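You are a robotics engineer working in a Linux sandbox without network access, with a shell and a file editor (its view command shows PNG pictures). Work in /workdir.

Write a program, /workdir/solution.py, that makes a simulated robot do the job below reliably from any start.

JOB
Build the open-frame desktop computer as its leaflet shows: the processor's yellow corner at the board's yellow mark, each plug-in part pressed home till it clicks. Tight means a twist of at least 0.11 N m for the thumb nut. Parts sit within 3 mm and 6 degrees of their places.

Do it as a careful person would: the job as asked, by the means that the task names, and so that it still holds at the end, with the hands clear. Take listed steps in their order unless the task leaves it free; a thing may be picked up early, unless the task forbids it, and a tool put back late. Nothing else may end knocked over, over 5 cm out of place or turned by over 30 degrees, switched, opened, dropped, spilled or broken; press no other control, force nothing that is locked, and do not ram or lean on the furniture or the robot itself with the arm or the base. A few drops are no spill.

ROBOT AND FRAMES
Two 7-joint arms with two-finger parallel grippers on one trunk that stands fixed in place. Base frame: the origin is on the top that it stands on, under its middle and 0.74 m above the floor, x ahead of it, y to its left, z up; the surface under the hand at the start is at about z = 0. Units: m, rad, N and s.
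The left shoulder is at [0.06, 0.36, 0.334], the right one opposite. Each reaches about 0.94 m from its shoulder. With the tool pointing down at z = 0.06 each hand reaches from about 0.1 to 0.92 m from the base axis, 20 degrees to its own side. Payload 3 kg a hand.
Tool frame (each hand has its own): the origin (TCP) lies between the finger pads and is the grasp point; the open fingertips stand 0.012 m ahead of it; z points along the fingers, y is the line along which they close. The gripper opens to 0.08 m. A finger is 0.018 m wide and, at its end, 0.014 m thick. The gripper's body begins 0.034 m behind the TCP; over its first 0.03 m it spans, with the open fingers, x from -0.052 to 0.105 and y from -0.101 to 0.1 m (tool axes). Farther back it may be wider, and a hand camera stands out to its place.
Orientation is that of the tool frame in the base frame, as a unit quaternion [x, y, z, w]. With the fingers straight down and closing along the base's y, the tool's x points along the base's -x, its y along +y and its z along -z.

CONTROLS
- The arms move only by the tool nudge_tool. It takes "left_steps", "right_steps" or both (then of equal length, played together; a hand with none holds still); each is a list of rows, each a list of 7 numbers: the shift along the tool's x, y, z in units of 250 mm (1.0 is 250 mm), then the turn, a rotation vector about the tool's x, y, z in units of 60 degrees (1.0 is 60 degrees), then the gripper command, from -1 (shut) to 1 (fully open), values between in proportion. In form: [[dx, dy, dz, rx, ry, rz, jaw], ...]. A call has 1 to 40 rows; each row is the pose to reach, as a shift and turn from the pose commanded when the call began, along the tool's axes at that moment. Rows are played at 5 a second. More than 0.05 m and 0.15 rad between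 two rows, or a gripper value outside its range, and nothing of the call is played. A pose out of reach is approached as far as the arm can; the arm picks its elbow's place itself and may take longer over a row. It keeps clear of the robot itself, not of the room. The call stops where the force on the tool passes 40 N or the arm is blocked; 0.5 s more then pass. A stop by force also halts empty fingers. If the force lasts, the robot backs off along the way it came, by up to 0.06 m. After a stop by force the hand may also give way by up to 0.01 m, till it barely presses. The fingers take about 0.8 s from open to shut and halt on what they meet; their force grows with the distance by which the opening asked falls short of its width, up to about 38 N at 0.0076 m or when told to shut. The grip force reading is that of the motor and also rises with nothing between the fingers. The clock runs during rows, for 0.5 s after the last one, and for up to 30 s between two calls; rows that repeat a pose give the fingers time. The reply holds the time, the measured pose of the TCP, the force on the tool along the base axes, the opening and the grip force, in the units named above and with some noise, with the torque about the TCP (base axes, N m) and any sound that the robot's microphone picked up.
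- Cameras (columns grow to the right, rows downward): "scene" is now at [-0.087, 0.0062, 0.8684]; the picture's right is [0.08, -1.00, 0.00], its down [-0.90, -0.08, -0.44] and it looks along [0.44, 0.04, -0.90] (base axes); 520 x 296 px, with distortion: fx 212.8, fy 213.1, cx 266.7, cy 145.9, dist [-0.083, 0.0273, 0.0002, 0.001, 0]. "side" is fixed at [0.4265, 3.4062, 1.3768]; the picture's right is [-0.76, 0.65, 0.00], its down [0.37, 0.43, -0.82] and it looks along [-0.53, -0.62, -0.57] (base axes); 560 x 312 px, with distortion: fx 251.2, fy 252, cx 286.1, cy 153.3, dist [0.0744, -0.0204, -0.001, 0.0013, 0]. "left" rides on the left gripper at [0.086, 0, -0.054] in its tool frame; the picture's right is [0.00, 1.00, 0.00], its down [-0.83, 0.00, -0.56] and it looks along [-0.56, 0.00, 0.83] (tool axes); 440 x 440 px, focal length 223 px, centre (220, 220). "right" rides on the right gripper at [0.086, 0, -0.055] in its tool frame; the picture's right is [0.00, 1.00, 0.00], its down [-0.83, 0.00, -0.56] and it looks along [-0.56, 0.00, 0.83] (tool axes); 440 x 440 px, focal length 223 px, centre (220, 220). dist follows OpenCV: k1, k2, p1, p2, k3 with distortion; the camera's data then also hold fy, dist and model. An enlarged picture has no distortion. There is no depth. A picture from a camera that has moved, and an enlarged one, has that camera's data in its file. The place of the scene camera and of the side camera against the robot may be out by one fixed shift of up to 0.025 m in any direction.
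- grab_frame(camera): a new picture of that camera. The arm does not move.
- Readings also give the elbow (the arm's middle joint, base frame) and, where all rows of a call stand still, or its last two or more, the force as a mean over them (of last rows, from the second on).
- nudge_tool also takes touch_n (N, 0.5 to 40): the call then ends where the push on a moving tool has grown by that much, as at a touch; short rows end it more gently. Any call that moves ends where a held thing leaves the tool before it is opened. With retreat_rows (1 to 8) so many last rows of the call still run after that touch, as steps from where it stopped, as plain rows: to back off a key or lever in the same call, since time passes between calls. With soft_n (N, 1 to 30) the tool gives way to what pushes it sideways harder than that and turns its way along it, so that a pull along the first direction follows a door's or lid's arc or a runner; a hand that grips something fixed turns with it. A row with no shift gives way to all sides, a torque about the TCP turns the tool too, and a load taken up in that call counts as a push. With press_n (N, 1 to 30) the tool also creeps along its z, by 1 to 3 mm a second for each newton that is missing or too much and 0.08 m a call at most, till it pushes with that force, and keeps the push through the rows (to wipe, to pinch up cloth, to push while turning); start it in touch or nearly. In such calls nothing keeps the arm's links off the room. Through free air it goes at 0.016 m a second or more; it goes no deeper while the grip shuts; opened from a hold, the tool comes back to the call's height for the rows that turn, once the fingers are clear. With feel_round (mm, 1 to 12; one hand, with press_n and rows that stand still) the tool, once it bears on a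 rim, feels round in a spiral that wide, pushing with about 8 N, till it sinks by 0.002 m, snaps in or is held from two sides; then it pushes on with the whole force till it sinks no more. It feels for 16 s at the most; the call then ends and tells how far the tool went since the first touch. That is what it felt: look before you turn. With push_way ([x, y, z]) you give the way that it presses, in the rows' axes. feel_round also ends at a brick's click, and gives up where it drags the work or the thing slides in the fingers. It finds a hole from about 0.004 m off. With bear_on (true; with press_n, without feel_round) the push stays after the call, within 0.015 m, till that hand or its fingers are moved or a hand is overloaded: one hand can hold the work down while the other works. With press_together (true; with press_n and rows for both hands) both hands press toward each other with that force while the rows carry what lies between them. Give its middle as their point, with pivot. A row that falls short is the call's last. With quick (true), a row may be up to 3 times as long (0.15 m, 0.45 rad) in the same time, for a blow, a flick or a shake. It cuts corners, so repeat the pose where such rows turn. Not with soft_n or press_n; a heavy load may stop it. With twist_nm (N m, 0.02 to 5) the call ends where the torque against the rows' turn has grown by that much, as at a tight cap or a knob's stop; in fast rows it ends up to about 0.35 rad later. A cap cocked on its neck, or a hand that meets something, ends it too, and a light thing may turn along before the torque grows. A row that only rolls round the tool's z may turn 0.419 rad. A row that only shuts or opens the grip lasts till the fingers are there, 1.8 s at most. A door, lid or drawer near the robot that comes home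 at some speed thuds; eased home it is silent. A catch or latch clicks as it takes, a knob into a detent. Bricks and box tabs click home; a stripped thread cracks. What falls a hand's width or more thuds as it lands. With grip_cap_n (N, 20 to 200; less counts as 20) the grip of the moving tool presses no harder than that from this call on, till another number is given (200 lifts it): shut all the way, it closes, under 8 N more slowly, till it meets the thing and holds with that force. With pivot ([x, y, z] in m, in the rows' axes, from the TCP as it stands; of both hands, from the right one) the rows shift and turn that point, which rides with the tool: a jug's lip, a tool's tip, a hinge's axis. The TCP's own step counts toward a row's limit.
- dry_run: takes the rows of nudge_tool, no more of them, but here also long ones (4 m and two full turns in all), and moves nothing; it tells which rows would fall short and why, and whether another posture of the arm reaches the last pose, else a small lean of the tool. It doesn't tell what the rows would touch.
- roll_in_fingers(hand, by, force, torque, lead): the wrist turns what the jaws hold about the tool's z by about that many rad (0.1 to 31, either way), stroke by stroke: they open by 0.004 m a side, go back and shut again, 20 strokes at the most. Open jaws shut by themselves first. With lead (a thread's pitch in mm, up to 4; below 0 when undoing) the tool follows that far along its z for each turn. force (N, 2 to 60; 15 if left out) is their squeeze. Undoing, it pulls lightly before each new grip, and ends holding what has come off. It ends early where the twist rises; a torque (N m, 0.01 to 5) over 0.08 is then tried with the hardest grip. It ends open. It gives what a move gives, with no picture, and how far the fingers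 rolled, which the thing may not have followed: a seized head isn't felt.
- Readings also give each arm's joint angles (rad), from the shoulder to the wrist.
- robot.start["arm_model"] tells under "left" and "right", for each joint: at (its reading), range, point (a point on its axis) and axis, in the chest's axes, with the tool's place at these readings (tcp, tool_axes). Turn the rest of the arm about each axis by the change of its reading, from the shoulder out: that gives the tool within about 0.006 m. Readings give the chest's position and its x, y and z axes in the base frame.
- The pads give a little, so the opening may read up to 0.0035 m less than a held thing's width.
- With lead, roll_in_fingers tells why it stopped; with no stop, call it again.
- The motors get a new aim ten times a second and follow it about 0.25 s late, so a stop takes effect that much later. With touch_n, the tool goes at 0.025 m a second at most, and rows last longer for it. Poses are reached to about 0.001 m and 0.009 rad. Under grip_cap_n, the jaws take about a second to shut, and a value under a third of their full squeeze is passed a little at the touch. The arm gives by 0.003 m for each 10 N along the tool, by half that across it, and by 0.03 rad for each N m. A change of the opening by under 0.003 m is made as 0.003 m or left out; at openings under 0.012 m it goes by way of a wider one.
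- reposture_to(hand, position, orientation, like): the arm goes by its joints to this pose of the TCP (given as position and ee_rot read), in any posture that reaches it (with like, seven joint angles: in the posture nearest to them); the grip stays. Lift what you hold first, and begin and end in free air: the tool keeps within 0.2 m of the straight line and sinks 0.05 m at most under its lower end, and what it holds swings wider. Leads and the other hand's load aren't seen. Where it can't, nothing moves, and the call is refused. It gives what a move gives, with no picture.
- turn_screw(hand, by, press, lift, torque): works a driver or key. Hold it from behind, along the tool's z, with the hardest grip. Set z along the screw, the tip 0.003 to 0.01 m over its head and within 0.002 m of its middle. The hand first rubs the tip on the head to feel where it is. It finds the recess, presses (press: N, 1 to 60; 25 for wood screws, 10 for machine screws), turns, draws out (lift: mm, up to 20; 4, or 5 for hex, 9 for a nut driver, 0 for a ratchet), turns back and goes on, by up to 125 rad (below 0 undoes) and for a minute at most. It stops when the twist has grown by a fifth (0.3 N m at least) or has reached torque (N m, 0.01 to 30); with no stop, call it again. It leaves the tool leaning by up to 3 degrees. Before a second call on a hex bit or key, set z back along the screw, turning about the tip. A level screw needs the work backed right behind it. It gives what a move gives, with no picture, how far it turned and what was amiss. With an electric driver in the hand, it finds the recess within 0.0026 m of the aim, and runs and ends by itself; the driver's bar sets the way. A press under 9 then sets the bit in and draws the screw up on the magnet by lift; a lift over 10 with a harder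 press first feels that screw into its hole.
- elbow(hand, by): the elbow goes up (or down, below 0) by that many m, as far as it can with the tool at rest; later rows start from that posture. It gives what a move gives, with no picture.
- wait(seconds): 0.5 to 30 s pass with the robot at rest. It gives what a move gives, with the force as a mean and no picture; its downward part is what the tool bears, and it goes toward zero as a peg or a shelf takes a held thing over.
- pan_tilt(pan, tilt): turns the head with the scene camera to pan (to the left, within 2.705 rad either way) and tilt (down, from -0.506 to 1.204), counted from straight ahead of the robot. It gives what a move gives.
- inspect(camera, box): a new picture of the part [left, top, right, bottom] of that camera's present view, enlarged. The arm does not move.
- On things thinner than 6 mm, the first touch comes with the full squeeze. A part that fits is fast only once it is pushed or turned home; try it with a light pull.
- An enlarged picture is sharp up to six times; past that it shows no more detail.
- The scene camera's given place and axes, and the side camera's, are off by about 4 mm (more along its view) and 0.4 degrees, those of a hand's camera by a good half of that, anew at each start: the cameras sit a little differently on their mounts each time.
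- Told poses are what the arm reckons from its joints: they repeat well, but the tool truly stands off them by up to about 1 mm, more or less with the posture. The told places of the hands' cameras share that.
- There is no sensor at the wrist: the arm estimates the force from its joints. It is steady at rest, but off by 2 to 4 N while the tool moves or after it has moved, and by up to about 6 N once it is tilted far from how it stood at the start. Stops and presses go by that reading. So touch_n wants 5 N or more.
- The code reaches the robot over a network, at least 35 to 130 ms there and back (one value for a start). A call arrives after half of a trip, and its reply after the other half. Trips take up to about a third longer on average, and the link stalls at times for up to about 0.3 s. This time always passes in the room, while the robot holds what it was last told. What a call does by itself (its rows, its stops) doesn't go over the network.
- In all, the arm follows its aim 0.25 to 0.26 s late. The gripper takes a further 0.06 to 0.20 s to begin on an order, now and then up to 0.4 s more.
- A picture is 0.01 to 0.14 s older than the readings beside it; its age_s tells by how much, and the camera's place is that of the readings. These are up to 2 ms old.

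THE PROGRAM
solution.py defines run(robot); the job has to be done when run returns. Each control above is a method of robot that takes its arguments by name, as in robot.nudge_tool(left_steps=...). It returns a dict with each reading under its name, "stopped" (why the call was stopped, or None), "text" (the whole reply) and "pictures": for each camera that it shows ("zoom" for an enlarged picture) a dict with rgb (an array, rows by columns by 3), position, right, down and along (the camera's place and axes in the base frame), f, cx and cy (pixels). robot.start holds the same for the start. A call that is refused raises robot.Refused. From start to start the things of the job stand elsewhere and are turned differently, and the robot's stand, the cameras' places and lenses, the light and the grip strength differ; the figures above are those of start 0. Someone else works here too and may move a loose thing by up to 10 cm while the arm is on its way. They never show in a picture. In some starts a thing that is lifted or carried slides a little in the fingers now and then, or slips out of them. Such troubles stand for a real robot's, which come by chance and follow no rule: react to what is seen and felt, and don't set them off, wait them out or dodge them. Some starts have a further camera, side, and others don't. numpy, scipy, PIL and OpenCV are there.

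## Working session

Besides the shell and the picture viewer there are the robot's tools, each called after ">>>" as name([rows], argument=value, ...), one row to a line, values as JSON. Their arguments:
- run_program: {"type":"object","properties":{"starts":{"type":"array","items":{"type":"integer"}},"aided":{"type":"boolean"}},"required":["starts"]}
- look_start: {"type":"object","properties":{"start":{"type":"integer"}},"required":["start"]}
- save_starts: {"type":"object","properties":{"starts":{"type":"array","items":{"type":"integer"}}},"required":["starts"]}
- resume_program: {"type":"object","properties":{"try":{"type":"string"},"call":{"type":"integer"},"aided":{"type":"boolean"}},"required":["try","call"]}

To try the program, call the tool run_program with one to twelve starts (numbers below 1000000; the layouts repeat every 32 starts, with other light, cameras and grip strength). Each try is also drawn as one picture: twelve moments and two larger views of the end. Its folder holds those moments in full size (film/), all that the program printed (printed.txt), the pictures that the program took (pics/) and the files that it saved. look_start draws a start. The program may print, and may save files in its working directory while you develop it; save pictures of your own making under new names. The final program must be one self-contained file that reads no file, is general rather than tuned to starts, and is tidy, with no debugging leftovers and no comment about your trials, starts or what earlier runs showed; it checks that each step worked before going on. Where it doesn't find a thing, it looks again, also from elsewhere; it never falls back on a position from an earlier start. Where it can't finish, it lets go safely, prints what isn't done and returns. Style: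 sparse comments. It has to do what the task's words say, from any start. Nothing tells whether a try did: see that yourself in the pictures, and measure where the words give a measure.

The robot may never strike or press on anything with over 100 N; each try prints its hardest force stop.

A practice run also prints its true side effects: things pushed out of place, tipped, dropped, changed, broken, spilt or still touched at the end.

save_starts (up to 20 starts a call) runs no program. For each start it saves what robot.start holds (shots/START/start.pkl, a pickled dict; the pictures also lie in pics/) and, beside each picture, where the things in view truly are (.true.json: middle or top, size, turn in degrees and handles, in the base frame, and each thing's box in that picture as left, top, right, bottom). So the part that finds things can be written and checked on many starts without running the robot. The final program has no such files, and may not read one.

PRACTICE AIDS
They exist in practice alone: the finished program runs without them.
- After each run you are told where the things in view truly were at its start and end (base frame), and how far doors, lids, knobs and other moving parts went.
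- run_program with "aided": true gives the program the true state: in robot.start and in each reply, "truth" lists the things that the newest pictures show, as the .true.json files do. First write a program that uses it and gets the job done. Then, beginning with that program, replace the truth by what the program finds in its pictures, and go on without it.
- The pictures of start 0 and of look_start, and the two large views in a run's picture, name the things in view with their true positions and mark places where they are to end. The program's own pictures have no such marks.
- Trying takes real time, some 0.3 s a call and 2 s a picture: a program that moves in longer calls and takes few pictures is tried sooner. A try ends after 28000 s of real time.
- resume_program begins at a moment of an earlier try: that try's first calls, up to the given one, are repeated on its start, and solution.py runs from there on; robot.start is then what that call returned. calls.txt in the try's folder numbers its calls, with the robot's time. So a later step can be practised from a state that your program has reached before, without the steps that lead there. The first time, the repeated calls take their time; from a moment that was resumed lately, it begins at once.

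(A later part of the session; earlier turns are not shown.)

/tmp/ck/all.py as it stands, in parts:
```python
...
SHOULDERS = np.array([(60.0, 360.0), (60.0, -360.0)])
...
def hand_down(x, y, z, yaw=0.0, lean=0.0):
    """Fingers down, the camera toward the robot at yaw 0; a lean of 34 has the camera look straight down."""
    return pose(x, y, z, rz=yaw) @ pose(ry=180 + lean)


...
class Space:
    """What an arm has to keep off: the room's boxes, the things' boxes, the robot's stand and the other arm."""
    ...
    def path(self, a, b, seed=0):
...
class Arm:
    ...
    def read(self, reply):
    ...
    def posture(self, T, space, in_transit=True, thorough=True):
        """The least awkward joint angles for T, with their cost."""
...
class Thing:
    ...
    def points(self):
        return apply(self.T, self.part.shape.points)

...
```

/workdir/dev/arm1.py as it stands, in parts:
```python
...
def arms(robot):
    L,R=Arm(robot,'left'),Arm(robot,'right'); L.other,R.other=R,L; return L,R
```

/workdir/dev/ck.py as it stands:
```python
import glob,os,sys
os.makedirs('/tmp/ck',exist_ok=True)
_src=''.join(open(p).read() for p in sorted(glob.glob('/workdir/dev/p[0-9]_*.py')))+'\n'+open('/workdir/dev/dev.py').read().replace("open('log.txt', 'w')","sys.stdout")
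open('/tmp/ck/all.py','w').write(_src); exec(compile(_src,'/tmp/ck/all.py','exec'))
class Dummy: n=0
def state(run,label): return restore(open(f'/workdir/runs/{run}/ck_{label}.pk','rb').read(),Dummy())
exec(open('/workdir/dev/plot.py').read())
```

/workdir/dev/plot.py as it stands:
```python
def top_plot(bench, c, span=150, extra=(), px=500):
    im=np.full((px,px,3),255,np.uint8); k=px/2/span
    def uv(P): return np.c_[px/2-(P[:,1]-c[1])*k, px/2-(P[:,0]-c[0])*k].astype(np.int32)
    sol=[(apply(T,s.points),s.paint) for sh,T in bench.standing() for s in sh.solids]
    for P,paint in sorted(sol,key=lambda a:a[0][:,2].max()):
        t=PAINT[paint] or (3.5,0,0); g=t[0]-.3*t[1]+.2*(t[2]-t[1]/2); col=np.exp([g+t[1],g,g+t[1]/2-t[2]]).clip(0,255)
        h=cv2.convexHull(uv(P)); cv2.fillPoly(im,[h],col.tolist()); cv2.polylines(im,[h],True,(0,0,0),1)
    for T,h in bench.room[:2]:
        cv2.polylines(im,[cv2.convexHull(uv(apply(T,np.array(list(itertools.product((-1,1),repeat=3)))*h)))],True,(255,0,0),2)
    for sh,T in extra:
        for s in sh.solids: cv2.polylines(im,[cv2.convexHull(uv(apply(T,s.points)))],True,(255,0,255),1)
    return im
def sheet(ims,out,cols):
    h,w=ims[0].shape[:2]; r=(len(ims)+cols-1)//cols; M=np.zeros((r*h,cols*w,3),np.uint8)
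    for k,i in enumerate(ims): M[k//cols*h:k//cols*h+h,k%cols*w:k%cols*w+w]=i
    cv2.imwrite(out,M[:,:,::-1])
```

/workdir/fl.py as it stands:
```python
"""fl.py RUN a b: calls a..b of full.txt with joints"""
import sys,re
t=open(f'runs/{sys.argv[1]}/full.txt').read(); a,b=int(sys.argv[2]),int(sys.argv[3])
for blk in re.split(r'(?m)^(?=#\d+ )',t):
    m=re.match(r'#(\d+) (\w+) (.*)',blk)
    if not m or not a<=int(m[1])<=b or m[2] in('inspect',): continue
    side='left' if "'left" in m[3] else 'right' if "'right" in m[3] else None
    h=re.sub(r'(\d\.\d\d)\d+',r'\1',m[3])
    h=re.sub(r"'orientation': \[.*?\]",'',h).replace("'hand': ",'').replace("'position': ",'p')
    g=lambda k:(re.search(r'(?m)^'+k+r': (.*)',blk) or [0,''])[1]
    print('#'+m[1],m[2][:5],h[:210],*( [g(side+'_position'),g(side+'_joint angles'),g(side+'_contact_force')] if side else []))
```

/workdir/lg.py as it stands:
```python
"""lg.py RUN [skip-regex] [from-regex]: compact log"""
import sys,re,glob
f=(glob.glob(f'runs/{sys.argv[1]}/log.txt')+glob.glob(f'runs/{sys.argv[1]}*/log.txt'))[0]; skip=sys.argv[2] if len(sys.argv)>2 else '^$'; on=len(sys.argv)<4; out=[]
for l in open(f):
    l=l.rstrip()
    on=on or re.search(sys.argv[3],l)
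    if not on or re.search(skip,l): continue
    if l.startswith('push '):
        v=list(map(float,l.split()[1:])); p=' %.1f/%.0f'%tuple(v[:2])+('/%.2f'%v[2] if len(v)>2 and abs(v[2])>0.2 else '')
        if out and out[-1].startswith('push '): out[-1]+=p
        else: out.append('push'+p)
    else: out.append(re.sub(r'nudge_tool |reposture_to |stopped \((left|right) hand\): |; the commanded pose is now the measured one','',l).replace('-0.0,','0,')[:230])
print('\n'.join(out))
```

```bash
cd /workdir && cat sh.py | head -50; ls runs/038_start6 | head; ls runs/038_start6/*.pk 2>/dev/null | tail -150 | xargs -n1 basename | tr '\n' ' '; grep -n "BUTTON" dev/p2_parts.py; grep -n "BUTTON =" -A8 dev/p2_parts.py
```

```text
"""sh.py RUN pattern... : overlays of dumped fits -> v/a.png"""
import sys; sys.path.insert(0,'dev')
from off import *
ims=[]
for pat in sys.argv[2:]:
    for f in sorted(glob.glob(f'runs/{sys.argv[1]}*/{pat}*.pk')):
        sh,T0,T,vs,n=case(f)
        for v in vs:
            im=overlay(v,[(sh,T)],1.0).copy(); cv2.putText(im,os.path.basename(f)[:-3],(2,14),0,.5,(255,255,0),1); ims.append(im)
sheet(ims,'v/a.png',min(4,len(ims)),.9 if len(ims)>6 else 1)
060_loc.pk
064_loc.pk
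072_held.pk
076_base.pk
078_held.pk
082_base.pk
084_stud.pk
086_held.pk
097_loc.pk
099_loc.pk
1987_held.pk 1990_held.pk 1994_loc.pk 1998_loc.pk 199_base.pk 2009_held.pk 2012_held.pk 2016_loc.pk 201_stud.pk 2020_loc.pk 2031_held.pk 203_held.pk 2049_pin.pk 2056_loc.pk 2060_loc.pk 2067_held.pk 2070_held.pk 2074_loc.pk 2078_loc.pk 2089_held.pk 2092_held.pk 2096_loc.pk 2100_loc.pk 2111_held.pk 2129_pin.pk 2136_loc.pk 2140_loc.pk 2147_held.pk 2150_held.pk 2154_loc.pk 2158_loc.pk 2169_held.pk 2172_held.pk 2176_loc.pk 217_loc.pk 2180_loc.pk 2191_held.pk 2209_pin.pk 2216_loc.pk 221_loc.pk 2220_loc.pk 2227_held.pk 2230_held.pk 2234_loc.pk 2238_loc.pk 2249_held.pk 2266_pin.pk 2275_seek.pk 2284_pin.pk 2291_loc.pk 2295_loc.pk 229_held.pk 2302_held.pk 2305_held.pk 2309_loc.pk 2313_loc.pk 2324_held.pk 233_base.pk 2341_pin.pk 2348_loc.pk 2352_loc.pk 2359_held.pk 235_held.pk 2362_held.pk 2366_loc.pk 2370_loc.pk 2381_held.pk 2384_held.pk 2388_loc.pk 2392_loc.pk 239_base.pk 2403_held.pk 241_held.pk 2420_pin.pk 2427_loc.pk 2431_loc.pk 2438_held.pk 2441_held.pk 2445_loc.pk 2449_loc.pk 2460_held.pk 2477_pin.pk 2484_loc.pk 2488_loc.pk 2495_held.pk 2498_held.pk 2502_loc.pk 2506_loc.pk 2517_held.pk 2520_held.pk 2525_loc.pk 2529_loc.pk 2542_held.pk 2559_pin.pk 2566_loc.pk 2570_loc.pk 2577_held.pk 2580_held.pk 2584_loc.pk 2588_loc.pk 2599_held.pk 2602_held.pk 2607_loc.pk 260_loc.pk 2611_loc.pk 2622_held.pk 264_loc.pk 272_held.pk 276_base.pk 278_held.pk 282_base.pk 284_stud.pk 286_held.pk 665_loc.pk 669_loc.pk 676_held.pk 679_base.pk 687_base.pk 689_held.pk 693_base.pk 695_stud.pk 697_held.pk 843_loc.pk 855_loc.pk 865_loc.pk 870_loc.pk 878_held.pk 882_base.pk 884_held.pk 888_base.pk 890_stud.pk 892_held.pk ck_10.pk ck_11.pk ck_12.pk ck_13.pk ck_14.pk ck_15.pk ck_16.pk ck_17.pk ck_18.pk ck_19.pk ck_3.pk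 ck_4.pk ck_5.pk ck_6.pk ck_7.pk ck_8.pk ck_9.pk ck_survey.pk 127:BUTTON = Part('power button', [block(0, 0, 2.45, 5, 0, 8, 'black'), block(0, 0, 7.9, 7.9, 7.9, 24, 'white', bevel=0.8),
135:DRAB = CARD, SINK, BUTTON  # their colours tell little
127:BUTTON = Part('power button', [block(0, 0, 2.45, 5, 0, 8, 'black'), block(0, 0, 7.9, 7.9, 7.9, 24, 'white', bevel=0.8),
128-                               lathe(0, 0, [(5.4, 24), (5.4, 25.5)], 'green')],
129-              (-8, 8, -8, 8, 8, 24), 2, ON_X[:1] + ON_Y[:1], QUARTERS[:1], step=0.8)
130-CARD = Part('graphics card', [box(-58, 92, -0.8, 1.8, 9, 66, 'black'), block(0, 0, 42, 0.8, 4.2, 9, 'black'),
131-                              box(-42, -31.1, -0.8, 0.8, 0, 4.2, 'gold'), box(-28.9, 42, -0.8, 0.8, 0, 4.2, 'gold'),
132-                              box(-54, 90, -17, -0.8, 11, 65.5, 'blue', bevel=0.8), box(-59.3, -58, -17, 1.8, 9, 70, 'steel')],
133-            (-54, 90, -17, 1.8, 9, 66), 1, ON_Y[:1])
134-
135-DRAB = CARD, SINK, BUTTON  # their colours tell little
```

```bash
cd /workdir && python3 sh.py 038_start6 1987_held 1990_held 1994_loc 1998_loc 2009_held 2012_held 2016_loc
```

```text
(no output)
```

View /workdir/v/a.png

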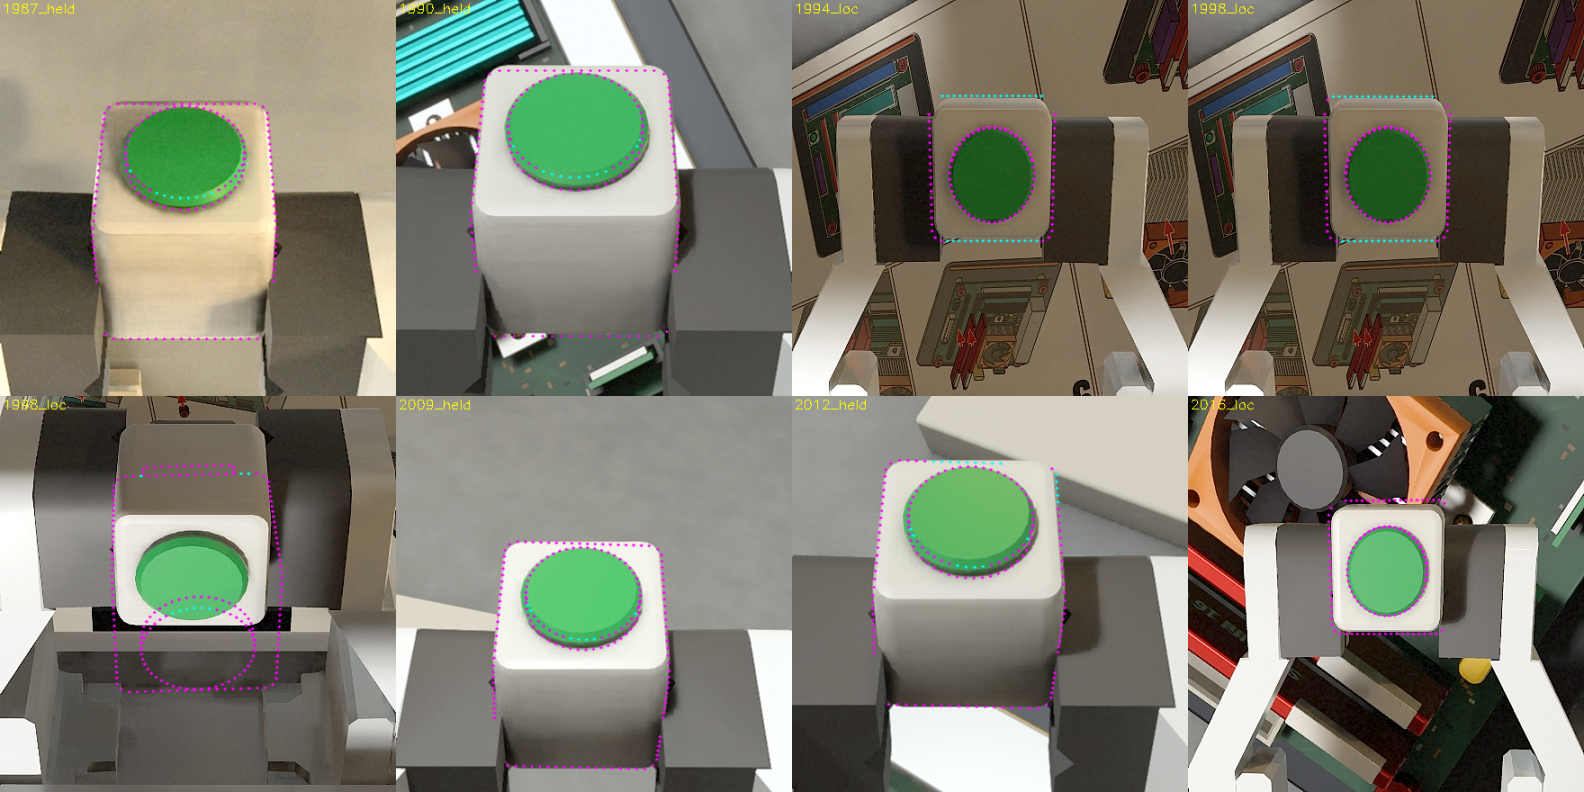

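```bash
cd /workdir && python3 lg.py 038_start9 'option|^found' | cut -c1-200 | grep -n -B14 -A8 "w 3.9" | head -60; cat t40.py; cat sk.py
```

```text
8-survey card holder 0.7 358.5,-328.7,0.0,-0.1,0,-88.9 357.4,-326.3,0,0,0,-88.9
9-== checkpoint survey call 113 t 142.3 real 168
10-plan spacer 3.24 right grip 0.0,0.0,15.0,180.0,0.0,180.0 depth 11 open 28.0 132.7,138.6,15.0,-180.0,0.0,-170.0 None
11-locate spacer 0.81 0.27 131.4,138.0,0.9,0.0,-0.1,10.0 moved -1.3,-0.7,0.9,0.0,-0.1,0.0
12-locate spacer 0.64 0.24 131.3,138.3,0.8,0,-0.2,10.0 moved -0.1,0.3,-0.2,0,-0.1,-0.0
13-room 4.53
14-width 10.9 for 12.0 N 38.0 -0.5,0.3,-0.2
15-regard spacer 0.74 0.1,-0.1,0.1,-0.0 0.75 0,-0.1,0.1,-0.0
16-base 0.67 -3.9,0.4,1.2 331.8,-66.5,1.1,-88.1
17-regard spacer 0.79 0.0,0.1,0.0,-0.0 0.79 0,0.1,0.1,-0.0
18-base 0.68 0.0,0,-0.3 331.8,-66.5,0.8,-88.1
19-stud 0.73 -0.1,0.0
20-regard spacer 0.76 0.0,0,-0.1,-0.0 0.77 0.1,0,-0.1,-0.0
21-rise 0.0 depth 10.5
22:#145 {'touch_n': 7} z 41.2 F -2.2,1.2,1.4 Mz 0.01 w 3.9 stopped in row 10 (right hand): TOUCH (on line)
23-lowered 0 0 0.2,-0.2,13.2 0.2
24:#148 {'touch_n': 7} z 41.2 F -2.9,-0.3,0.7 Mz 0.09 w 3.9 stopped in row 9 (right hand): TOUCH (on line)
25-lowered 1.3 0 -1.5,0.1,13.2 6.3
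26:#151 {'touch_n': 7} z 41.5 F -2.3,1.0,1.1 Mz -0.05 w 3.9 stopped in row 10 (right hand): TOUCH (on line)
27-lowered -1.3 0 1.1,0.4,13.5 5.1
28:#154 {'touch_n': 7} z 44.9 F -1.4,2.7,-6.1 Mz -0.09 w 3.9 stopped in row 7 (right hand): TOUCH (on line)
29-lowered 0 1.2 -0.2,1.3,16.9 -0.8
30:#157 {'touch_n': 7} z 41.5 F -1.8,1.1,-4.2 Mz -0.08 w 3.9 stopped in row 10 (right hand): TOUCH (on line)
31-lowered 0 -1.2 -0.4,-1.2,13.5 1.6
32:#160 {'touch_n': 7} z 42.5 F -2.5,2.4,-7.4 Mz 0.01 w 3.9 stopped in row 9 (right hand): TOUCH (on line)
33-lowered 2.6 0 -2.6,0.6,14.5 -0.3
34:#163 {'touch_n': 7} z 42.2 F -0.5,2.2,-5.9 Mz -0.08 w 3.9 stopped in row 11 (right hand): TOUCH (on line)
35-lowered -2.6 0 2.4,0.5,14.2 -1.7
36-base 0.02 1.4,-6.1,-0.0 333.0,-72.7,0.8,-88.2
37-#171 {} z 308.8 F -1.1,3.0,0.4 Mz 0.05 w 0.0 heard: thud | the held thing left the tool
38-LOST spacer 363.8,-132.2,294.6,12.9,15.4,-5.6
39-#172 {} z 181.1 F -0.6,-0.4,3.4 Mz -0.1 w 0.0 heard: thud
40-leads spacer 17.0,217.9,-327.2,6.0,89.0 8.8,211.9,-221.5,6.5,98.4 5.8,495.5,-222.7,1.4,105.5 5.0,209.1,-211.4,6.3,95.9 0.0,180.3,-128.8,7.0,0.0 0.0,182.3,-380.8,7.0,0.0
41-leads spacer 17.0,220.7,-514.9,6.0,90.3 17.0,220.4,-517.2,6.0,90.8 17.0,222.7,-518.9,6.0,90.3 17.0,224.2,-520.3,6.0,89.7 17.0,232.6,-531.8,6.1,91.2 0.0,228.3,-520.8,7.0,0.0
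42-leads spacer 17.0,-84.1,547.0,6.1,88.9 16.9,-65.7,529.8,6.6,83.6 16.9,-72.6,-285.5,21.9,97.8 16.9,671.9,-399.5,6.8,81.4 14.7,143.5,-402.7,8.4,68.3 0.0,608.3,-216.8,41.5,0.0
import sys,time; sys.path.insert(0,'/workdir/dev')
exec(open('/workdir/dev/ck.py').read())
def case(f):
    d=pickle.load(open(f,'rb')); sh=lambda n: globals()[n].shape if isinstance(n,str) else Shape([Solid(p,c,weight=0) for p,c in n])
    vs=[View(dict(rgb=v['rgb'],f=v['f'],cx=v['c'][0]+.5,cy=v['c'][1]+.5),v['T'],[(sh(n),X) for n,X in v['others']]) for v in d['views']]
    return globals()[d['shape']],d['T0'],d['T'],vs,[(sh(n),X) for n,X in d['views'][0]['others'] if isinstance(n,str)]
_log=log
def test(f):
    global log
    lines=[]; log=lambda *a: lines.append(' '.join(str(round(float(x),2)) if isinstance(x,(float,np.floating)) else ','.join('%.0f'%v for v in x) if isinstance(x,np.ndarray) else str(x) for x in a))
    t0=time.time(); part,G,T,vs,st=case(f); b=state(f.split('/')[1],'survey').bench
    rel=Relief(st,b.bounds)
    if 'seek' in f:
        L=b.leads(rel,vs,part); return '%s %s %.0fs'%(f,lines[-1],time.time()-t0)
    G=list(G); mid=apply(G[0] if len(G) else T,part.shape.middle)
    s,X=pin_down(rel,vs,part,mid,G)
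    return '%s %s lead %s -> %.2f %s mid %s %.0fs'%(f,part.name,mid.round(),s,show(X).round(),apply(X,part.shape.middle).round(),time.time()-t0)+('\n'+'\n'.join(lines) if V else '')
V='-v' in sys.argv
if __name__=='__main__':
    with multiprocessing.Pool(2) as P:
        for l in P.imap(test,[f for a in sys.argv[1:] if a!='-v' for f in sorted(glob.glob('runs/'+a))]): print(l,flush=True)
"""sk.py RUN file... : views and trace maps of seek/pin dumps -> v/a.png"""
import sys; sys.path.insert(0,'dev')
from off import *
def log(*a): print(*a)
ims=[]
for pat in sys.argv[2:]:
    for f in sorted(glob.glob(f'runs/{sys.argv[1]}*/{pat}*.pk')):
        sh,T0,T,vs,n=case(f); part=globals()[n]
        for v in vs[:3]: ims.append(overlay(v,[(sh,T)] if 'pin' in f else [],1.0,g=.8).copy())
        for v in vs[:3]:
            t=Trace(v,part); ps=[p for p in np.unique(sh.paint) if KNOWN[p]][:3]
            m=np.zeros((*t.far.shape,3)); 
            for k,p in enumerate(ps): m[...,k]=t.maps[p].clip(0,1)
            ims.append(cv2.resize((m*255).astype(np.uint8),(440,440)))
        print(f,[PAINTS[p] for p in ps])
sheet(ims,'v/a.png',6,.6)
```

```bash
cd /workdir && python3 lg.py 038_start13 'option|^found|rivals' 'checkpoint 11 ' | cut -c1-200 | head -70; cat dev/dev.py
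```

```text
== checkpoint 11 call 988 t 1847.1 real 1440
plan drive 8.21 right grip 12.4,0.0,19.3,180.0,0.0,180.0 depth 5.5 open 36.0 248.5,-482.3,19.3,180.0,0.0,118.7 None
locate drive 0.8 0.45 242.9,-471.5,-0.1,-0.1,0.2,-61.1 moved 0.4,-0.2,-0.1,0.2,0.2,0.3
#996 {'touch_n': 14} z 203.2 F 0.8,-0.4,-1.1 Mz 0.04 w 50.0 right hand out of reach, approached as far as the arm can: row 3 (row 3: joint 2, 4 at its end (1 is at the shoulder); short by 0.018 m and 
plan drive 8.28 right grip -12.4,0.0,19.3,180.0,0.0,180.0 depth 5.5 open 36.0 237.0,-460.7,19.3,-179.9,-0.2,118.9 None
#998 REFUSED it found no way there; nothing moved
locate drive 0.09 1.35 237.0,-480.5,0.0,-0.1,0.2,-57.5 moved -5.9,-9.0,0.1,0,0,3.6
locate drive 0.09 1.35 243.4,-484.3,-1.3,-0.1,0.2,-71.0 moved 0.5,-12.8,-1.3,0,0,-9.9
LOST drive 242.9,-471.5,-0.1,-0.1,0.2,-61.1
FOUND drive 1.21 225.9,-502.1,2.9,-17.8,0,160.9 225.2,-504.0,9.0
pinches 3.5,4.0,2.7,3.7,4.1,3.8,2.8,3.2,2.8,2.6,5.2,4.5,3.1,4.1,3.7,2.8,4.5,4.1,5.2,5.5,3.6,4.1,5.2,3.3
excess 9.39 5 rough 4.83
plan drive 4.83 right grip -3.5,-1.1,17.6,-170.5,10.7,0.6 depth 16.23 open 29.3 227.8,-507.4,20.0,171.4,10.4,158.1 None
locate drive 0.47 0.27 227.5,-504.4,0.9,-9.2,0.7,160.8 moved 1.9,-1.3,-1.8,-8.4,2.1,-0.1
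#1023 REFUSED it found no way there; nothing moved
#1024 {'touch_n': 14} z 155.7 F 2.2,-0.6,-0.4 Mz 0.0 w 50.0 the right forearm leant on something, up to 15 N
#1025 REFUSED it found no way there; nothing moved
#1026 {'touch_n': 14} z 125.1 F -0.4,-0.7,-1.3 Mz -0.02 w 50.0 stopped in row 2 (right hand): the arm was blocked (arm near the robot's body)
plan drive 9.31 right grip -12.4,0.0,19.3,180.0,0.0,180.0 depth 5.5 open 36.0 214.6,-503.1,19.8,170.8,0.7,160.8 None
locate drive 0.58 0.17 225.9,-504.8,-1.5,1.2,-1.7,-18.7 moved -1.5,0.5,-2.3,-7.8,1.7,0.3
#1037 REFUSED it found no way there; nothing moved
#1038 {} z 55.5 F -1.8,2.5,11.0 Mz 0.03 w 50.5 the force on the tool passed its limit at 48 N (the readings are from after the stop)
#1039 {'touch_n': 14} z 56.2 F -1.3,2.6,6.7 Mz 0.04 w 50.3 stopped in row 2 (right hand): TOUCH (on line)
plan drive 9.47 right grip 24.8,0.0,19.3,180.0,0.0,180.0 depth 5.5 open 36.0 248.7,-512.9,18.5,178.8,1.7,161.3 None
locate drive 0.51 0.35 227.2,-504.3,-2.5,1.2,-1.7,-18.9 moved 1.4,0.5,-1.0,-0.1,0,-0.2
#1048 {} z 62.7 F -0.1,0.2,10.0 Mz -0.08 w 50.0 the force on the tool passed its limit at 40 N (the readings are from after the stop)
#1049 {'touch_n': 14} z 62.5 F -1.2,-1.0,5.1 Mz -0.08 w 50.0 stopped in row 1 (right hand): TOUCH (on line)
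pinches 1.8,2.3,2.3,2.3,1.8,1.5,2.4,1.9,2.0,1.6,3.6,1.6,2.9,1.9,2.0,1.6,1.8,1.5,2.4,2.4,1.7,2.2,2.0,3.1
excess 2.97 2 rough 5.41
plan drive 9.47 right grip 31.0,0.0,19.3,180.0,0.0,180.0 depth 5.5 open 36.0 197.2,-494.5,15.8,-178.8,-1.7,-18.9 None
locate drive 0.61 0.53 225.9,-503.0,-1.7,-1.2,1.8,160.7 moved -1.3,1.4,0.8,0,0,-0.4
locate drive 0.39 0.33 226.0,-503.3,0.2,-1.2,1.7,160.7 moved 0.1,-0.3,1.9,0.0,0.1,0.0
room 6.0
#1061 {'touch_n': 7} z 20.2 F -0.4,-0.4,2.0 Mz 0.03 w 36.0 stopped in row 6 (right hand): TOUCH (on line)
width 19.0 for 20.0 N 39.3 0.2,-0.2,-1.8
regard drive 0.58 0.4,0.0,0.1,0.2 0.6 0.6,0,-1.2,-0.4
base 0.51 0.5,0.5,0.9 318.6,-9.0,30.2,-91.2
regard drive 0.6 0.0,-0.1,-0.1,0.0 0.66 0.2,-0.2,-1.1,-0.4
base 0.45 -0.1,0,-0.2 318.4,-9.1,30.0,-91.2
regard drive 0.56 0.1,0,-0.5,-0.6 0.61 -1.0,-0.1,-0.4,-0.5
rise 0.0 depth 4.0
#1082 {'touch_n': 7} z 53.5 F -0.9,0.0,-0.7 Mz 0.11 w 19.0 stopped in row 6 (right hand): TOUCH (on line)
lowered 0 0 0.2,-0.2,-0.0 0.1
push 53.5/0 53.4/3/0.28 53.1/8/0.33 53.0/10/0.37 52.4/14/0.42 52.4/14 52.2/16 52.1/22 52.1/25
pushed 0.7,-0.5,-1.4
#1100 {'touch_n': 6} z 58.4 F -1.0,-1.1,3.0 Mz 0.01 w 0.0 stopped in row 7 (right hand): TOUCH (on line)
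push 58.4/2 58.4/4 58.3/10 58.2/14
#1104 {} z 56.8 F -4.1,-5.7,20.1 Mz 0.05 w 0.0 heard: snap
push 56.8/19
pressed -1.04 1
== checkpoint 10 call 1106 t 2047.4 real 1600
plan processor 9.53 right grip 0.0,0.0,13.7,180.0,0.0,-90.0 depth 2.8 open 49.0 412.4,183.8,13.7,-180.0,0.0,161.4 None
locate processor 0.82 0.43 414.1,183.2,1.5,-0.2,0,-108.8 moved 1.6,-0.6,1.5,0.0,0.2,-0.2
locate processor 0.68 0.4 414.2,183.3,0.9,-0.1,-0.2,-108.8 moved 0.1,0.1,-0.6,-0.2,-0.1,-0.0
room 3.26
width 31.8 for 33.0 N 38.9 0.0,-0.4,-0.3
regard processor 0.77 0.0,0,0.1,-0.0 0.77 0.0,0,0.1,-0.0
base 0.45 -0.6,-0.5,0.6 317.9,-9.6,30.6,-91.3
regard processor 0.75 0.1,0.0,-0.1,0.1 0.75 0.1,0.0,-0.1,0.1
base 0.41 -0.1,0.2,-0.5 317.8,-9.5,30.1,-91.3
regard processor 0.73 -0.1,0,0,-0.1 0.73 -0.1,0,0,-0.1
rise 3.2 depth 2.5
lowered 0 0 0.4,0.0,3.1 -0.4
base 0.4 0,0.3,-0.6 317.8,-9.2,29.5,-91.2
locate processor 0.62 0.29 330.0,0.8,32.0,-0.1,0.0,-91.2 moved 0,0.3,-0.5,0.1,0.1,-0.0
sits -0.3,0,-0.5,-0.1,0.1,-0.0
== checkpoint 9 call 1147 t 2090.8 real 1628
plan boot stick 2.19 left grip 0.0,0.0,32.0,180.0,0.0,90.0 depth 22 open 34.0 350.0,-375.5,41.0,-180.0,0,-179.2 None
locate boot stick 0.24 0.59 354.1,-366.8,7.5,0,-0.1,95.0 moved 4.0,8.7,-1.6,0.1,-0.1,4.2
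locate boot stick 0.28 0.52 350.1,-365.5,7.5,0.0,-0.2,88.1 moved 0.1,10.0,-1.5,0.2,0,-2.7
import pickle, time, traceback, json, base64, warnings
warnings.filterwarnings('ignore', 'Gimbal')
np.set_printoptions(suppress=True, precision=2, linewidth=200)
LOG = open('log.txt', 'w')
PARTS = {k: v for k, v in globals().items() if isinstance(v, Part)}
def log(*a):
    print(*[round(float(x), 2) if isinstance(x, (float, np.floating)) else ','.join('%.1f' % v for v in x) if isinstance(x, np.ndarray) and x.ndim == 1 else x for x in a], file=LOG, flush=True)
def show(T):
    return np.r_[T[:3, 3], Rotation.from_matrix(T[:3, :3]).as_euler('xyz', degrees=True)]
class Spy:
    def __init__(s, robot):
        s.r = robot; s.start = robot.start; s.Refused = robot.Refused; s.n = 0; s.full = open('full.txt', 'w'); s.t = 0; s.t0 = time.time()
    def __getattr__(s, name):
        def f(**kw):
            s.n += 1
            brief = {k: (np.round(v[-1], 3).tolist(), len(v)) if k.endswith('_steps') else v for k, v in kw.items()}
            try: r = getattr(s.r, name)(**kw)
            except s.Refused as e:
                log('#%d' % s.n, name, 'REFUSED', e); print('#%d' % s.n, name, brief, 'REFUSED', e, file=s.full, flush=True); raise
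            print('#%d' % s.n, name, brief, '\n' + r['text'], file=s.full, flush=True)
            s.t = r.get('t', s.t)
            if name == 'inspect' or name == 'wait' and 'heard' not in r['text'] and not r['stopped']: pass
            else:
                extra = [l for l in r['text'].split('\n') if l and not l.startswith(('t:', 'left_', 'right_', 'chest', 'head pan', 'left joints allow', 'right joints allow', 'stops so far'))]
                side = kw.get('hand') or ('left' if 'left_steps' in kw else 'right')
                opts = {k: v for k, v in kw.items() if not k.endswith('_steps') and k not in ('hand', 'position', 'orientation', 'like')}
                if (extra or set(opts) - {'touch_n', 'pan', 'tilt'} or r['stopped']) and side + '_position' in r:
                    log('#%d' % s.n, name, opts, 'z %.1f F' % (1000 * r[side + '_position'][2]), np.array(r[side + '_contact_force']), 'Mz', r[side + '_moment'][2], 'w %.1f' % (1000 * r[side + '_grip_width']), ' | '.join(extra).replace('the force on the tool changed by as much as was asked', 'TOUCH').replace("; the commanded pose now lies on the row's line, as far along as the tool got", ' (on line)'))
            return r
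        return f
def checkpoint(job, label, *_):
    import io, sys, types
    def plain(o, memo):
        if isinstance(o, Spy): return ('@', 'robot')
        if isinstance(o, Part): return ('@', [k for k, v in PARTS.items() if v is o][0])
        if type(o).__name__ in ('Thing', 'Arm', 'Bench', 'Job', 'Chain', 'Seat', 'Grip'):
            if id(o) not in memo:
                memo[id(o)] = None; memo[id(o)] = (type(o).__name__, {k: plain(v, memo) for k, v in o.__dict__.items()})
            return ('#', id(o))
        if isinstance(o, list): return [plain(x, memo) for x in o]
        if isinstance(o, tuple): return ('()', [plain(x, memo) for x in o])
        if isinstance(o, dict): return ('{}', [(plain(k, memo), plain(v, memo)) for k, v in o.items()])
        if isinstance(o, View): return None
        return o
    memo = {}; root = plain(job, memo)
    pickle.dump((job.robot.n, root, memo), open('ck_%s.pk' % label, 'wb'))
    log('== checkpoint', label, 'call', job.robot.n, 't', job.robot.t, 'real %.0f' % (time.time() - job.robot.t0))
def restore(data, robot):
    n, root, memo = pickle.loads(data); made = {k: object.__new__(globals()[c]) for k, (c, _) in memo.items()}
    def back(o):
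        if isinstance(o, list): return [back(x) for x in o]
        if isinstance(o, tuple):
            t, v = o
            return (robot if v == 'robot' else PARTS[v]) if t == '@' else made[v] if t == '#' else tuple(back(x) for x in v) if t == '()' else {back(a): back(b) for a, b in v}
        return o
    for k, (c, d) in memo.items(): made[k].__dict__.update({a: back(b) for a, b in d.items()})
    robot.n = n
    for o in made.values():
        for a, v in dict(Bench=dict(refused=[], barren=[], sweeps=1), Job=dict(doubts=[], missing=None, moves=0), Thing=dict(doubtful=False, origin=np.eye(4)), Arm=dict(attitude=hand_down(0, 0, 0))).get(type(o).__name__, {}).items(): o.__dict__.setdefault(a, v)
    return back(root)
def dump(tag, robot, views, shape, T0, T):
    names = {id(p.shape): k for k, p in PARTS.items()}
    def name(sh): return names.get(id(sh)) or [(s.points, s.paint) for s in sh.solids]
    pickle.dump(dict(shape=name(shape), T0=T0, T=T, views=[dict(rgb=v.rgb, f=v.f, c=v.c, T=v.T, others=[(name(s), X) for s, X in v.others]) for v in views]), open('%03d_%s.pk' % (robot.n, tag), 'wb'))
```

```bash
cd /workdir && python3 fl.py 038_start13 989 1001 | cut -c1-260; echo; python3 fl.py 038_start13 1028 1050 | cut -c1-260; ls runs/038_start13/film | head -20
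```

```text
#989 nudge {'right_steps': ([0.0, 0.0, 0.0, 0.0, 0.0, 0.0, 0.25], 1)}  [0.2598, -0.36, 0.4798] [-0.003, -1.141, 0.002, 2.543, 0.002, 1.74, 0.0] [0.3, 0.9, -0.3]
#990 repos {'left', p[0.44, 0.15, 0.36], 'like': [0.51, -0.36, -0.04, 2.36, 0.03, 1.14, 0.32], }  [0.4452, 0.1596, 0.3679] [0.51, -0.372, -0.044, 2.37, 0.038, 1.141, 0.319] [0.6, -0.5, -0.3]
#991 repos {'left', p[0.26, 0.36, 0.48], 'like': [0.00, -1.13, -3.84e-05, 2.54, 7.41e-05, 1.73, 0.00], }  [0.2597, 0.3599, 0.4799] [0.002, -1.143, -0.003, 2.543, 0.0, 1.737, -0.002] [1.2, 1.7, 0.4]
#992 repos {'right', p[0.26, -0.31, 0.16], 'like': [0.81, -0.05, -1.05, 2.76, 0.47, 1.43, -0.14], }  [0.2664, -0.3111, 0.1621] [0.77, -0.047, -1.009, 2.763, 0.48, 1.436, -0.147] [-0.3, -0.4, 1.5]
#993 repos {'right', p[0.27, -0.53, 0.20], 'like': [1.64, 1.03, -2.12, 2.98, 0.95, 1.12, -0.28], }  [0.2772, -0.535, 0.2026] [1.625, 1.058, -2.107, 2.981, 0.965, 1.145, -0.288] [0.2, 0.5, -1.8]
#994 wait {'seconds': 0.5} 
#996 nudge {'right_steps': ([0.23, 0.00, -0.00, 0.00, 0.00, -0.00, 0.25], 3), 'touch_n': 14}  [0.2584, -0.4991, 0.2032] [1.541, 1.724, -1.911, 3.035, 1.248, 1.761, -0.431] [0.8, -0.4, -1.1]
#997 nudge {'right_steps': ([0.0, 0.0, 0.0, 0.0, 0.0, 0.0, 0.25], 1)}  [0.2584, -0.4991, 0.2031] [1.539, 1.723, -1.911, 3.035, 1.248, 1.761, -0.433] [0.9, -0.3, -1.1]
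#998 repos {'right', p[0.23, -0.28, 0.07], 'like': [1.16, 0.83, -1.21, 2.95, 1.50, 1.85, -0.90], } REFUSED it found no way there; nothing moved   
#999 repos {'right', p[0.29, -0.06, 0.33], 'like': [0.79, -0.06, -0.52, 2.87, 1.75, 1.95, -1.37], }  [0.2966, -0.0659, 0.333] [0.85, -0.068, -0.585, 2.873, 1.754, 1.948, -1.367] [-1.1, -1.4, 1.8]
#1000 repos {'right', p[0.41, -0.21, 0.13], 'like': [-0.25, 0.08, 0.26, 2.85, 1.97, 1.12, -1.55], }  [0.4193, -0.2184, 0.1336] [-0.211, 0.084, 0.213, 2.854, 1.974, 1.129, -1.56] [-1.1, 1.2, 3.3]
#1001 repos {'right', p[0.36, -0.39, 0.05], 'like': [-1.19, 0.20, 0.96, 2.83, 2.17, 0.37, -1.72], }  [0.3691, -0.3932, 0.0568] [-1.115, 0.183, 0.89, 2.845, 2.162, 0.396, -1.698] [4.0, 2.3, 1.5]

#1028 repos {'right', p[0.21, -0.49, 0.17], 'like': [0.08, -0.54, -0.63, 2.94, 2.54, -0.51, -2.79], }  [0.2104, -0.5001, 0.1752] [0.143, -0.569, -0.668, 2.958, 2.48, -0.538, -2.712] [-0.1, -2.0, -1.5]
#1029 repos {'right', p[0.22, -0.50, 0.18], 'like': [0.04, -0.51, -0.63, 2.87, 2.62, -0.54, -2.91], }  [0.2202, -0.5094, 0.1895] [0.12, -0.545, -0.674, 2.889, 2.557, -0.569, -2.822] [-0.3, 0.6, -2.9]
#1030 repos {'right', p[0.18, -0.55, 0.18], 'like': [-0.64, -0.23, 0.16, 2.85, 2.55, -0.55, -2.79], }  [0.1891, -0.55, 0.1846] [-0.557, -0.239, 0.079, 2.857, 2.531, -0.56, -2.772] [1.0, -0.5, -0.7]
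#1031 repos {'right', p[0.18, -0.51, 0.12], 'like': [-1.40, 0.06, 0.99, 2.81, 2.54, -0.53, -2.77], }  [0.1851, -0.5128, 0.1254] [-1.372, 0.063, 0.958, 2.819, 2.553, -0.527, -2.78] [-1.0, -1.2, 2.0]
#1032 repos {'right', p[0.26, -0.46, 0.13], 'like': [-2.17, 0.37, 1.82, 2.78, 2.54, -0.51, -2.74], }  [0.2617, -0.4635, 0.1365] [-2.149, 0.422, 1.831, 2.796, 2.454, -0.539, -2.641] [-0.8, -0.9, -1.0]
#1033 repos {'right', p[0.22, -0.47, 0.13], 'like': [-2.43, 0.45, 1.87, 2.82, 2.59, -0.54, -2.84], }  [0.2233, -0.4736, 0.14] [-2.405, 0.522, 1.868, 2.843, 2.499, -0.578, -2.737] [1.5, 0.8, -0.2]
#1034 wait {'seconds': 0.5} 
#1036 repos {'right', p[0.20, -0.50, 0.13], 'like': [-2.54, 0.41, 2.00, 2.87, 2.42, -0.54, -2.68], }  [0.2097, -0.5026, 0.1384] [-2.499, 0.452, 1.976, 2.882, 2.363, -0.567, -2.62] [0.5, 0.4, 1.0]
#1037 repos {'right', p[0.19, -0.47, 0.06], 'like': [-1.63, 0.32, 1.16, 2.89, 2.25, -0.30, -2.44], } REFUSED it found no way there; nothing moved   
#1038 repos {'right', p[0.21, -0.50, 0.04], 'like': [-0.78, 0.19, 0.34, 2.90, 2.14, -0.04, -2.26], }  [0.237, -0.49, 0.0555] [-2.019, 0.323, 1.304, 2.897, 2.356, -0.023, -2.225] [-1.8, 2.5, 11.0]
#1039 nudge {'right_steps': ([0.03, -0.11, 0.02, 0.23, 0.15, -0.53, 0.25], 6), 'touch_n': 14}  [0.2362, -0.4902, 0.0562] [-2.011, 0.349, 1.311, 2.89, 2.302, -0.066, -2.243] [-1.3, 2.6, 6.7]
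#1040 nudge {'right_steps': ([0.0, 0.0, 0.0, 0.0, 0.0, 0.0, 0.25], 1)}  [0.2359, -0.4902, 0.0563] [-2.004, 0.342, 1.309, 2.89, 2.306, -0.065, -2.241] [-1.3, 3.1, 6.4]
#1041 repos {'right', p[0.23, -0.49, 0.07], 'like': [-2.22, 0.36, 1.52, 2.89, 2.36, -0.13, -2.28], }  [0.2348, -0.4913, 0.0738] [-2.22, 0.367, 1.52, 2.894, 2.368, -0.14, -2.283] [-1.9, 0.4, -1.2]
#1042 repos {'right', p[0.22, -0.49, 0.12], 'like': [-2.56, 0.38, 1.93, 2.87, 2.49, -0.38, -2.64], }  [0.2226, -0.4998, 0.1216] [-2.56, 0.403, 1.937, 2.88, 2.459, -0.391, -2.604] [0.0, -1.0, -0.8]
#1043 repos {'right', p[0.20, -0.50, 0.15], 'like': [-2.75, 0.38, 2.16, 2.86, 2.56, -0.54, -2.86], }  [0.2013, -0.4998, 0.1506] [-2.688, 0.431, 2.128, 2.883, 2.484, -0.572, -2.765] [-0.2, -1.7, -2.9]
#1044 wait {'seconds': 0.5} 
#1046 repos {'right', p[0.24, -0.51, 0.15], 'like': [-2.43, 0.29, 1.89, 2.72, 2.63, -0.54, -2.90], }  [0.2453, -0.5145, 0.152] [-2.391, 0.353, 1.876, 2.737, 2.543, -0.572, -2.798] [-1.2, 0.7, -0.2]
#1047 repos {'right', p[0.24, -0.50, 0.08], 'like': [-1.71, 0.31, 1.25, 2.77, 2.29, -0.36, -2.48], }  [0.2487, -0.5092, 0.0826] [-1.717, 0.318, 1.251, 2.777, 2.29, -0.365, -2.478] [0.8, 0.7, 1.0]
#1048 repos {'right', p[0.24, -0.51, 0.04], 'like': [-1.04, 0.27, 0.63, 2.81, 2.05, -0.15, -2.16], }  [0.2478, -0.5115, 0.0627] [-1.532, 0.337, 1.072, 2.789, 2.157, -0.311, -2.342] [-0.1, 0.2, 10.0]
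#1049 nudge {'right_steps': ([-0.00, -0.00, 0.08, 0.01, -0.01, 0.00, 0.25], 1), 'touch_n': 14}  [0.2483, -0.511, 0.0625] [-1.564, 0.353, 1.089, 2.784, 2.164, -0.318, -2.367] [-1.2, -1.0, 5.1]
#1050 nudge {'right_steps': ([0.0, 0.0, 0.0, 0.0, 0.0, 0.0, 0.25], 1)}  [0.2479, -0.5113, 0.0626] [-1.552, 0.344, 1.082, 2.787, 2.161, -0.312, -2.354] [-0.4, -0.8, 4.7]
00_0s.png
01_49s.png
02_153s.png
03_271s.png
04_515s.png
05_806s.png
06_1120s.png
07_1396s.png
08_1930s.png
09_2375s.png
10_3073s.png
11_3302s.png
```

```bash
cd /workdir && cat t23.py; cat dev/ck.py; ls shots | tr '\n' ' '; cat > t50.py <<'E'
import sys,glob,json; sys.path.insert(0,'/workdir/dev')
exec(open('/workdir/dev/ck.py').read())
job=state('038_start13','11'); b=job.bench; arm=b.arms[1]
print(arm.chain.limits.T, arm.chain.points.round(), arm.chain.tool[:3,3])
sp=Space(arm.chain,b.room,[],())
for hd in (0,-30,-60,45):
  for d in 170,190,210,230,250,280,320:
    row=[]
    for z in 20,60,100,150,200:
        best=None
        p=SHOULDERS[1]+d*np.array([np.cos(np.radians(hd)),np.sin(np.radians(hd))])
        c,q=min((arm.posture(hand_down(*p,z,y),sp,False,False) for y in range(0,360,45)),key=lambda a:a[0])
        row.append('%5.1f %s'%(c,'-' if q is None else np.round(q[[2,3,4,5]],1)))
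    print(hd,d,' | '.join(row))
E
python3 t50.py
```

```text
"""offline: plans for every part in all 16 layouts, from the truth"""
import sys,time; sys.path.insert(0,'/workdir/dev')
exec(open('/workdir/dev/ck.py').read())
import json,multiprocessing
def world(s):
    job=state('034_start32','survey'); b=job.bench; b.refused=[]; b.things=[]; b.add(FOOTING,pose())
    seen={}
    for l in json.load(open(glob.glob(f'/workdir/runs/00[89]_start{s}/truth.json')[0])):
        for t in l or []: seen[t['name'],tuple(np.round(t['centre'],2))]=t
    N={'open computer frame':FRAME,'main board':BOARD,'brass spacer':SPACER,'thumb nut':NUT,'processor':PROCESSOR,'graphics card':CARD,'power button module':BUTTON,'drive module':DRIVE,'heat sink':SINK,'cooling fan':FAN,'processor block':PAD,'card holder':HOLDER,'computer leaflet':LEAFLET}
    ly=0; lx=590
    for t in seen.values():
        p=N.get(t['name']); c=1000*np.array(t['centre'])
        if p is None: continue
        if p is LEAFLET: lx,ly=c[0]-47,c[1]; continue
        if any(x.part is p and norm(x.middle[:2]-c[:2])<12 for x in b.things): continue
        T=pose(*c[:2],max(0,1000*t['foot_top_z'][0])*(p in(BOARD,BUTTON,PROCESSOR)),rz=t['yaw'])@laid(p,pose(rx=90) if p in(CARD,BUTTON) else pose())
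        th=b.add(p,T)
        if p is FRAME: T[2,3]=0; b.frame=th
        if p is BOARD: b.board=th; b.add(REST,shifted(T,z=-T[2,3]))
        if p is HOLDER: b.holder=th; [b.add(q,X,th) for q,X in IN_HOLDER]
    b.leaflet=b.add(LEAFLET,pose(lx,ly,0,rz=-90)); b.mat=pose(0,ly); b.furnish(); job.list_seats()
    return job
def log(*a): pass
def test(s):
    job=world(s); b=job.bench; out=[]; t0=time.time()
    for seat in job.seats:
        loose=[t for t in b.things if t.part is seat.part and not t.fitted]
        if not loose: out.append('?'+seat.part.name[:4]); continue
        th=min(loose,key=lambda t:gap(t.T,seat.T)[0]); pl=Planner(b,th); p=pl.direct(seat); k=''
        if p.cost>16: p=min(p,pl.relayed(seat),key=lambda o:o.cost); k='h'*(p.second is not None)
        le=pl.least(seat,*b.arms); txt='%s%.0f%s/%.0f'%(seat.part.name.split()[-1][:2],p.cost,k,le)
        if p.cost>le+6:
            r=pl.rough(); txt+='[(%d,%d) rough %.0f %s]'%(*th.middle[:2],r.cost,r.arm and (r.arm.side[0],round(tilt_of(r.tool)),r.opening,round(r.grip.depth-6)))
        out.append(txt); th.put(seat.T,seat.base); th.fitted=True
        if seat.part is BOARD: th.put(th.T,None)
    return '%d %s  %.0fs'%(s,' '.join(out),time.time()-t0)
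if __name__=='__main__':
    with multiprocessing.Pool(os.cpu_count()) as P:
        for l in P.imap(test,[int(a) for a in sys.argv[1:]] or range(16)): print(l,flush=True)
import glob,os,sys
os.makedirs('/tmp/ck',exist_ok=True)
_src=''.join(open(p).read() for p in sorted(glob.glob('/workdir/dev/p[0-9]_*.py')))+'\n'+open('/workdir/dev/dev.py').read().replace("open('log.txt', 'w')","sys.stdout")
open('/tmp/ck/all.py','w').write(_src); exec(compile(_src,'/tmp/ck/all.py','exec'))
class Dummy: n=0
def state(run,label): return restore(open(f'/workdir/runs/{run}/ck_{label}.pk','rb').read(),Dummy())
exec(open('/workdir/dev/plot.py').read())
0 1 10 11 12 13 14 15 2 3 4 5 6 7 8 9 [[-2.86 -1.73 -2.86  0.1  -2.86 -0.58 -3.65]
 [ 2.86  1.73  2.86  3.04  2.86  3.12  2.08]] [[  60. -360.  334.]
 [  60. -360.  334.]
 [  51. -361.  650.]
 [ 131. -343.  652.]
 [ 467. -268.  462.]
 [ 467. -268.  462.]
 [ 553. -249.  356.]] [ 553.  -248.6  255.6]
0 170   4.1 [-0.1  2.9  2.5  0.1] |   6.3 [ 0.3  2.9  2.8 -0.1] |   inf - |  15.5 [-2.6  2.9 -2.8 -0.5] |   inf -
0 190   3.2 [-0.3  2.9  2.2  0.1] |   3.8 [ 0.8  2.9  2.3 -0.2] |   inf - |   6.2 [ 0.7  2.9 -2.8 -0.5] |   inf -
0 210   3.1 [ 0.3  2.9 -2.1  0.1] |   2.7 [ 0.8  2.9  2.3 -0.2] |   2.6 [-1.4  2.8 -2.6 -0.3] |   4.7 [-1.   2.8  2.7 -0.5] |   inf -
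0 230   3.0 [ 0.3  2.9 -1.9  0.1] |   2.0 [ 0.8  2.8  2.3 -0.3] |   3.5 [ 1.5  2.8  2.2 -0.5] |   4.7 [-1.9  2.7 -2.7 -0.5] |   inf -
0 250   3.0 [ 0.3  2.9 -1.8  0.1] |   1.4 [ 0.8  2.7  2.3 -0.3] |   3.3 [ 1.4  2.8  2.2 -0.5] |   5.1 [-1.4  2.7  2.7 -0.5] |   inf -
0 280   1.1 [-0.9  2.8  1.7  0.4] |   1.5 [ 0.8  2.6  2.3 -0.4] |   3.1 [ 0.8  2.6  2.7 -0.4] |   inf - |   5.9 [0.9 3.  0.8 1. ]
0 320   1.0 [-0.9  2.7  1.5  0.5] |   1.3 [-1.2  2.8  1.4  0.5] |   1.4 [0.  3.  0.  0.3] |   1.0 [0.  3.  0.  0.5] |   0.4 [0.  2.9 0.  0.7]
-30 170   3.9 [-0.1  2.9  2.5  0.1] |   5.7 [ 0.3  2.9  2.8 -0.1] |   inf - |  15.5 [-2.6  2.9 -2.8 -0.5] |   inf -
-30 190   3.2 [-0.3  2.9  2.2  0.1] |   3.7 [-0.8  2.9 -2.3 -0.2] |   inf - |   6.2 [-0.7  2.9  2.8 -0.5] |   inf -
-30 210   3.1 [-0.3  2.9  2.1  0.1] |   4.8 [ 0.3  2.8  2.8 -0.2] |   2.7 [ 1.4  2.8  2.7 -0.3] |   4.8 [-1.   2.8  2.7 -0.5] |   inf -
-30 230   3.0 [-0.3  2.9  1.9  0.1] |   4.5 [ 0.3  2.7  2.8 -0.2] |   3.5 [ 1.5  2.8  2.2 -0.5] |   4.4 [-1.2  2.7  2.7 -0.5] |   inf -
-30 250   3.0 [-0.3  2.9  1.8  0.1] |  12.0 [ 1.2  2.8  1.9 -0.4] |   4.7 [ 1.4  2.8  2.2 -0.5] |   5.2 [ 1.7  2.7  2.7 -0.5] |   inf -
-30 280   1.1 [-0.9  2.8  1.7  0.4] |  11.4 [ 0.3  2.5  2.8 -0.3] |  11.1 [ 1.2  2.6  2.3 -0.5] |   inf - |   5.8 [-0.9  3.  -0.8  1. ]
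-30 320   1.0 [-0.9  2.7  1.5  0.5] |   1.3 [-1.2  2.8  1.4  0.5] |   1.4 [0.  3.  0.  0.3] |   1.0 [0.  3.  0.  0.5] |   0.4 [-0.   2.9 -0.   0.7]
-60 170   4.3 [-0.3  2.9  2.3  0.1] |   8.3 [ 0.8  3.   2.4 -0.1] |   inf - |   inf - |   inf -
-60 190   3.6 [-0.3  2.9  2.2  0.1] |   8.4 [ 0.9  2.9  2.3 -0.2] |   inf - |   inf - |   inf -
-60 210   3.7 [-0.3  2.9  2.1  0.1] |   inf - |   inf - |   inf - |   inf -
-60 230  11.3 [-0.9  2.9  1.8  0.4] |   inf - |   inf - |   inf - |   inf -
-60 250   inf - |   inf - |   inf - |   inf - |   inf -
-60 280   inf - |   inf - |   inf - |   inf - |   inf -
-60 320   inf - |   inf - |   inf - |   inf - |   inf -
45 170   4.1 [-0.1  2.9  2.5  0.1] |   6.3 [ 0.3  2.9  2.8 -0.1] |   inf - |  15.6 [ 2.6  2.9  2.8 -0.5] |   inf -
45 190   3.2 [-0.3  2.9  2.2  0.1] |   3.8 [ 0.8  2.9  2.3 -0.2] |   inf - |   6.2 [ 0.7  2.9 -2.8 -0.5] |   inf -
45 210   3.1 [ 0.3  2.9 -2.1  0.1] |   2.7 [ 0.8  2.9  2.3 -0.2] |   2.6 [-1.4  2.8 -2.6 -0.3] |   4.7 [-1.   2.8  2.6 -0.5] |   inf -
45 230   3.0 [ 0.3  2.9 -1.9  0.1] |   2.0 [ 0.8  2.8  2.3 -0.3] |   3.5 [ 1.5  2.8  2.2 -0.5] |   4.4 [ 1.2  2.7 -2.7 -0.5] |   inf -
45 250   3.0 [ 0.3  2.9 -1.8  0.1] |   1.4 [ 0.8  2.7  2.3 -0.3] |   3.3 [ 1.4  2.8  2.2 -0.5] |   5.1 [ 1.4  2.7 -2.7 -0.5] |   inf -
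45 280   1.1 [ 0.9  2.8 -1.7  0.4] |   1.5 [ 0.8  2.6  2.3 -0.4] |   3.1 [ 0.8  2.6  2.7 -0.4] |   inf - |   6.3 [0.9 3.  0.8 1. ]
45 320   1.0 [ 0.9  2.7 -1.5  0.5] |   1.3 [ 1.2  2.8 -1.4  0.5] |   1.4 [0.  3.  0.  0.3] |   0.9 [0.9 2.9 0.6 0.6] |   0.4 [0.  2.9 0.  0.7]
```

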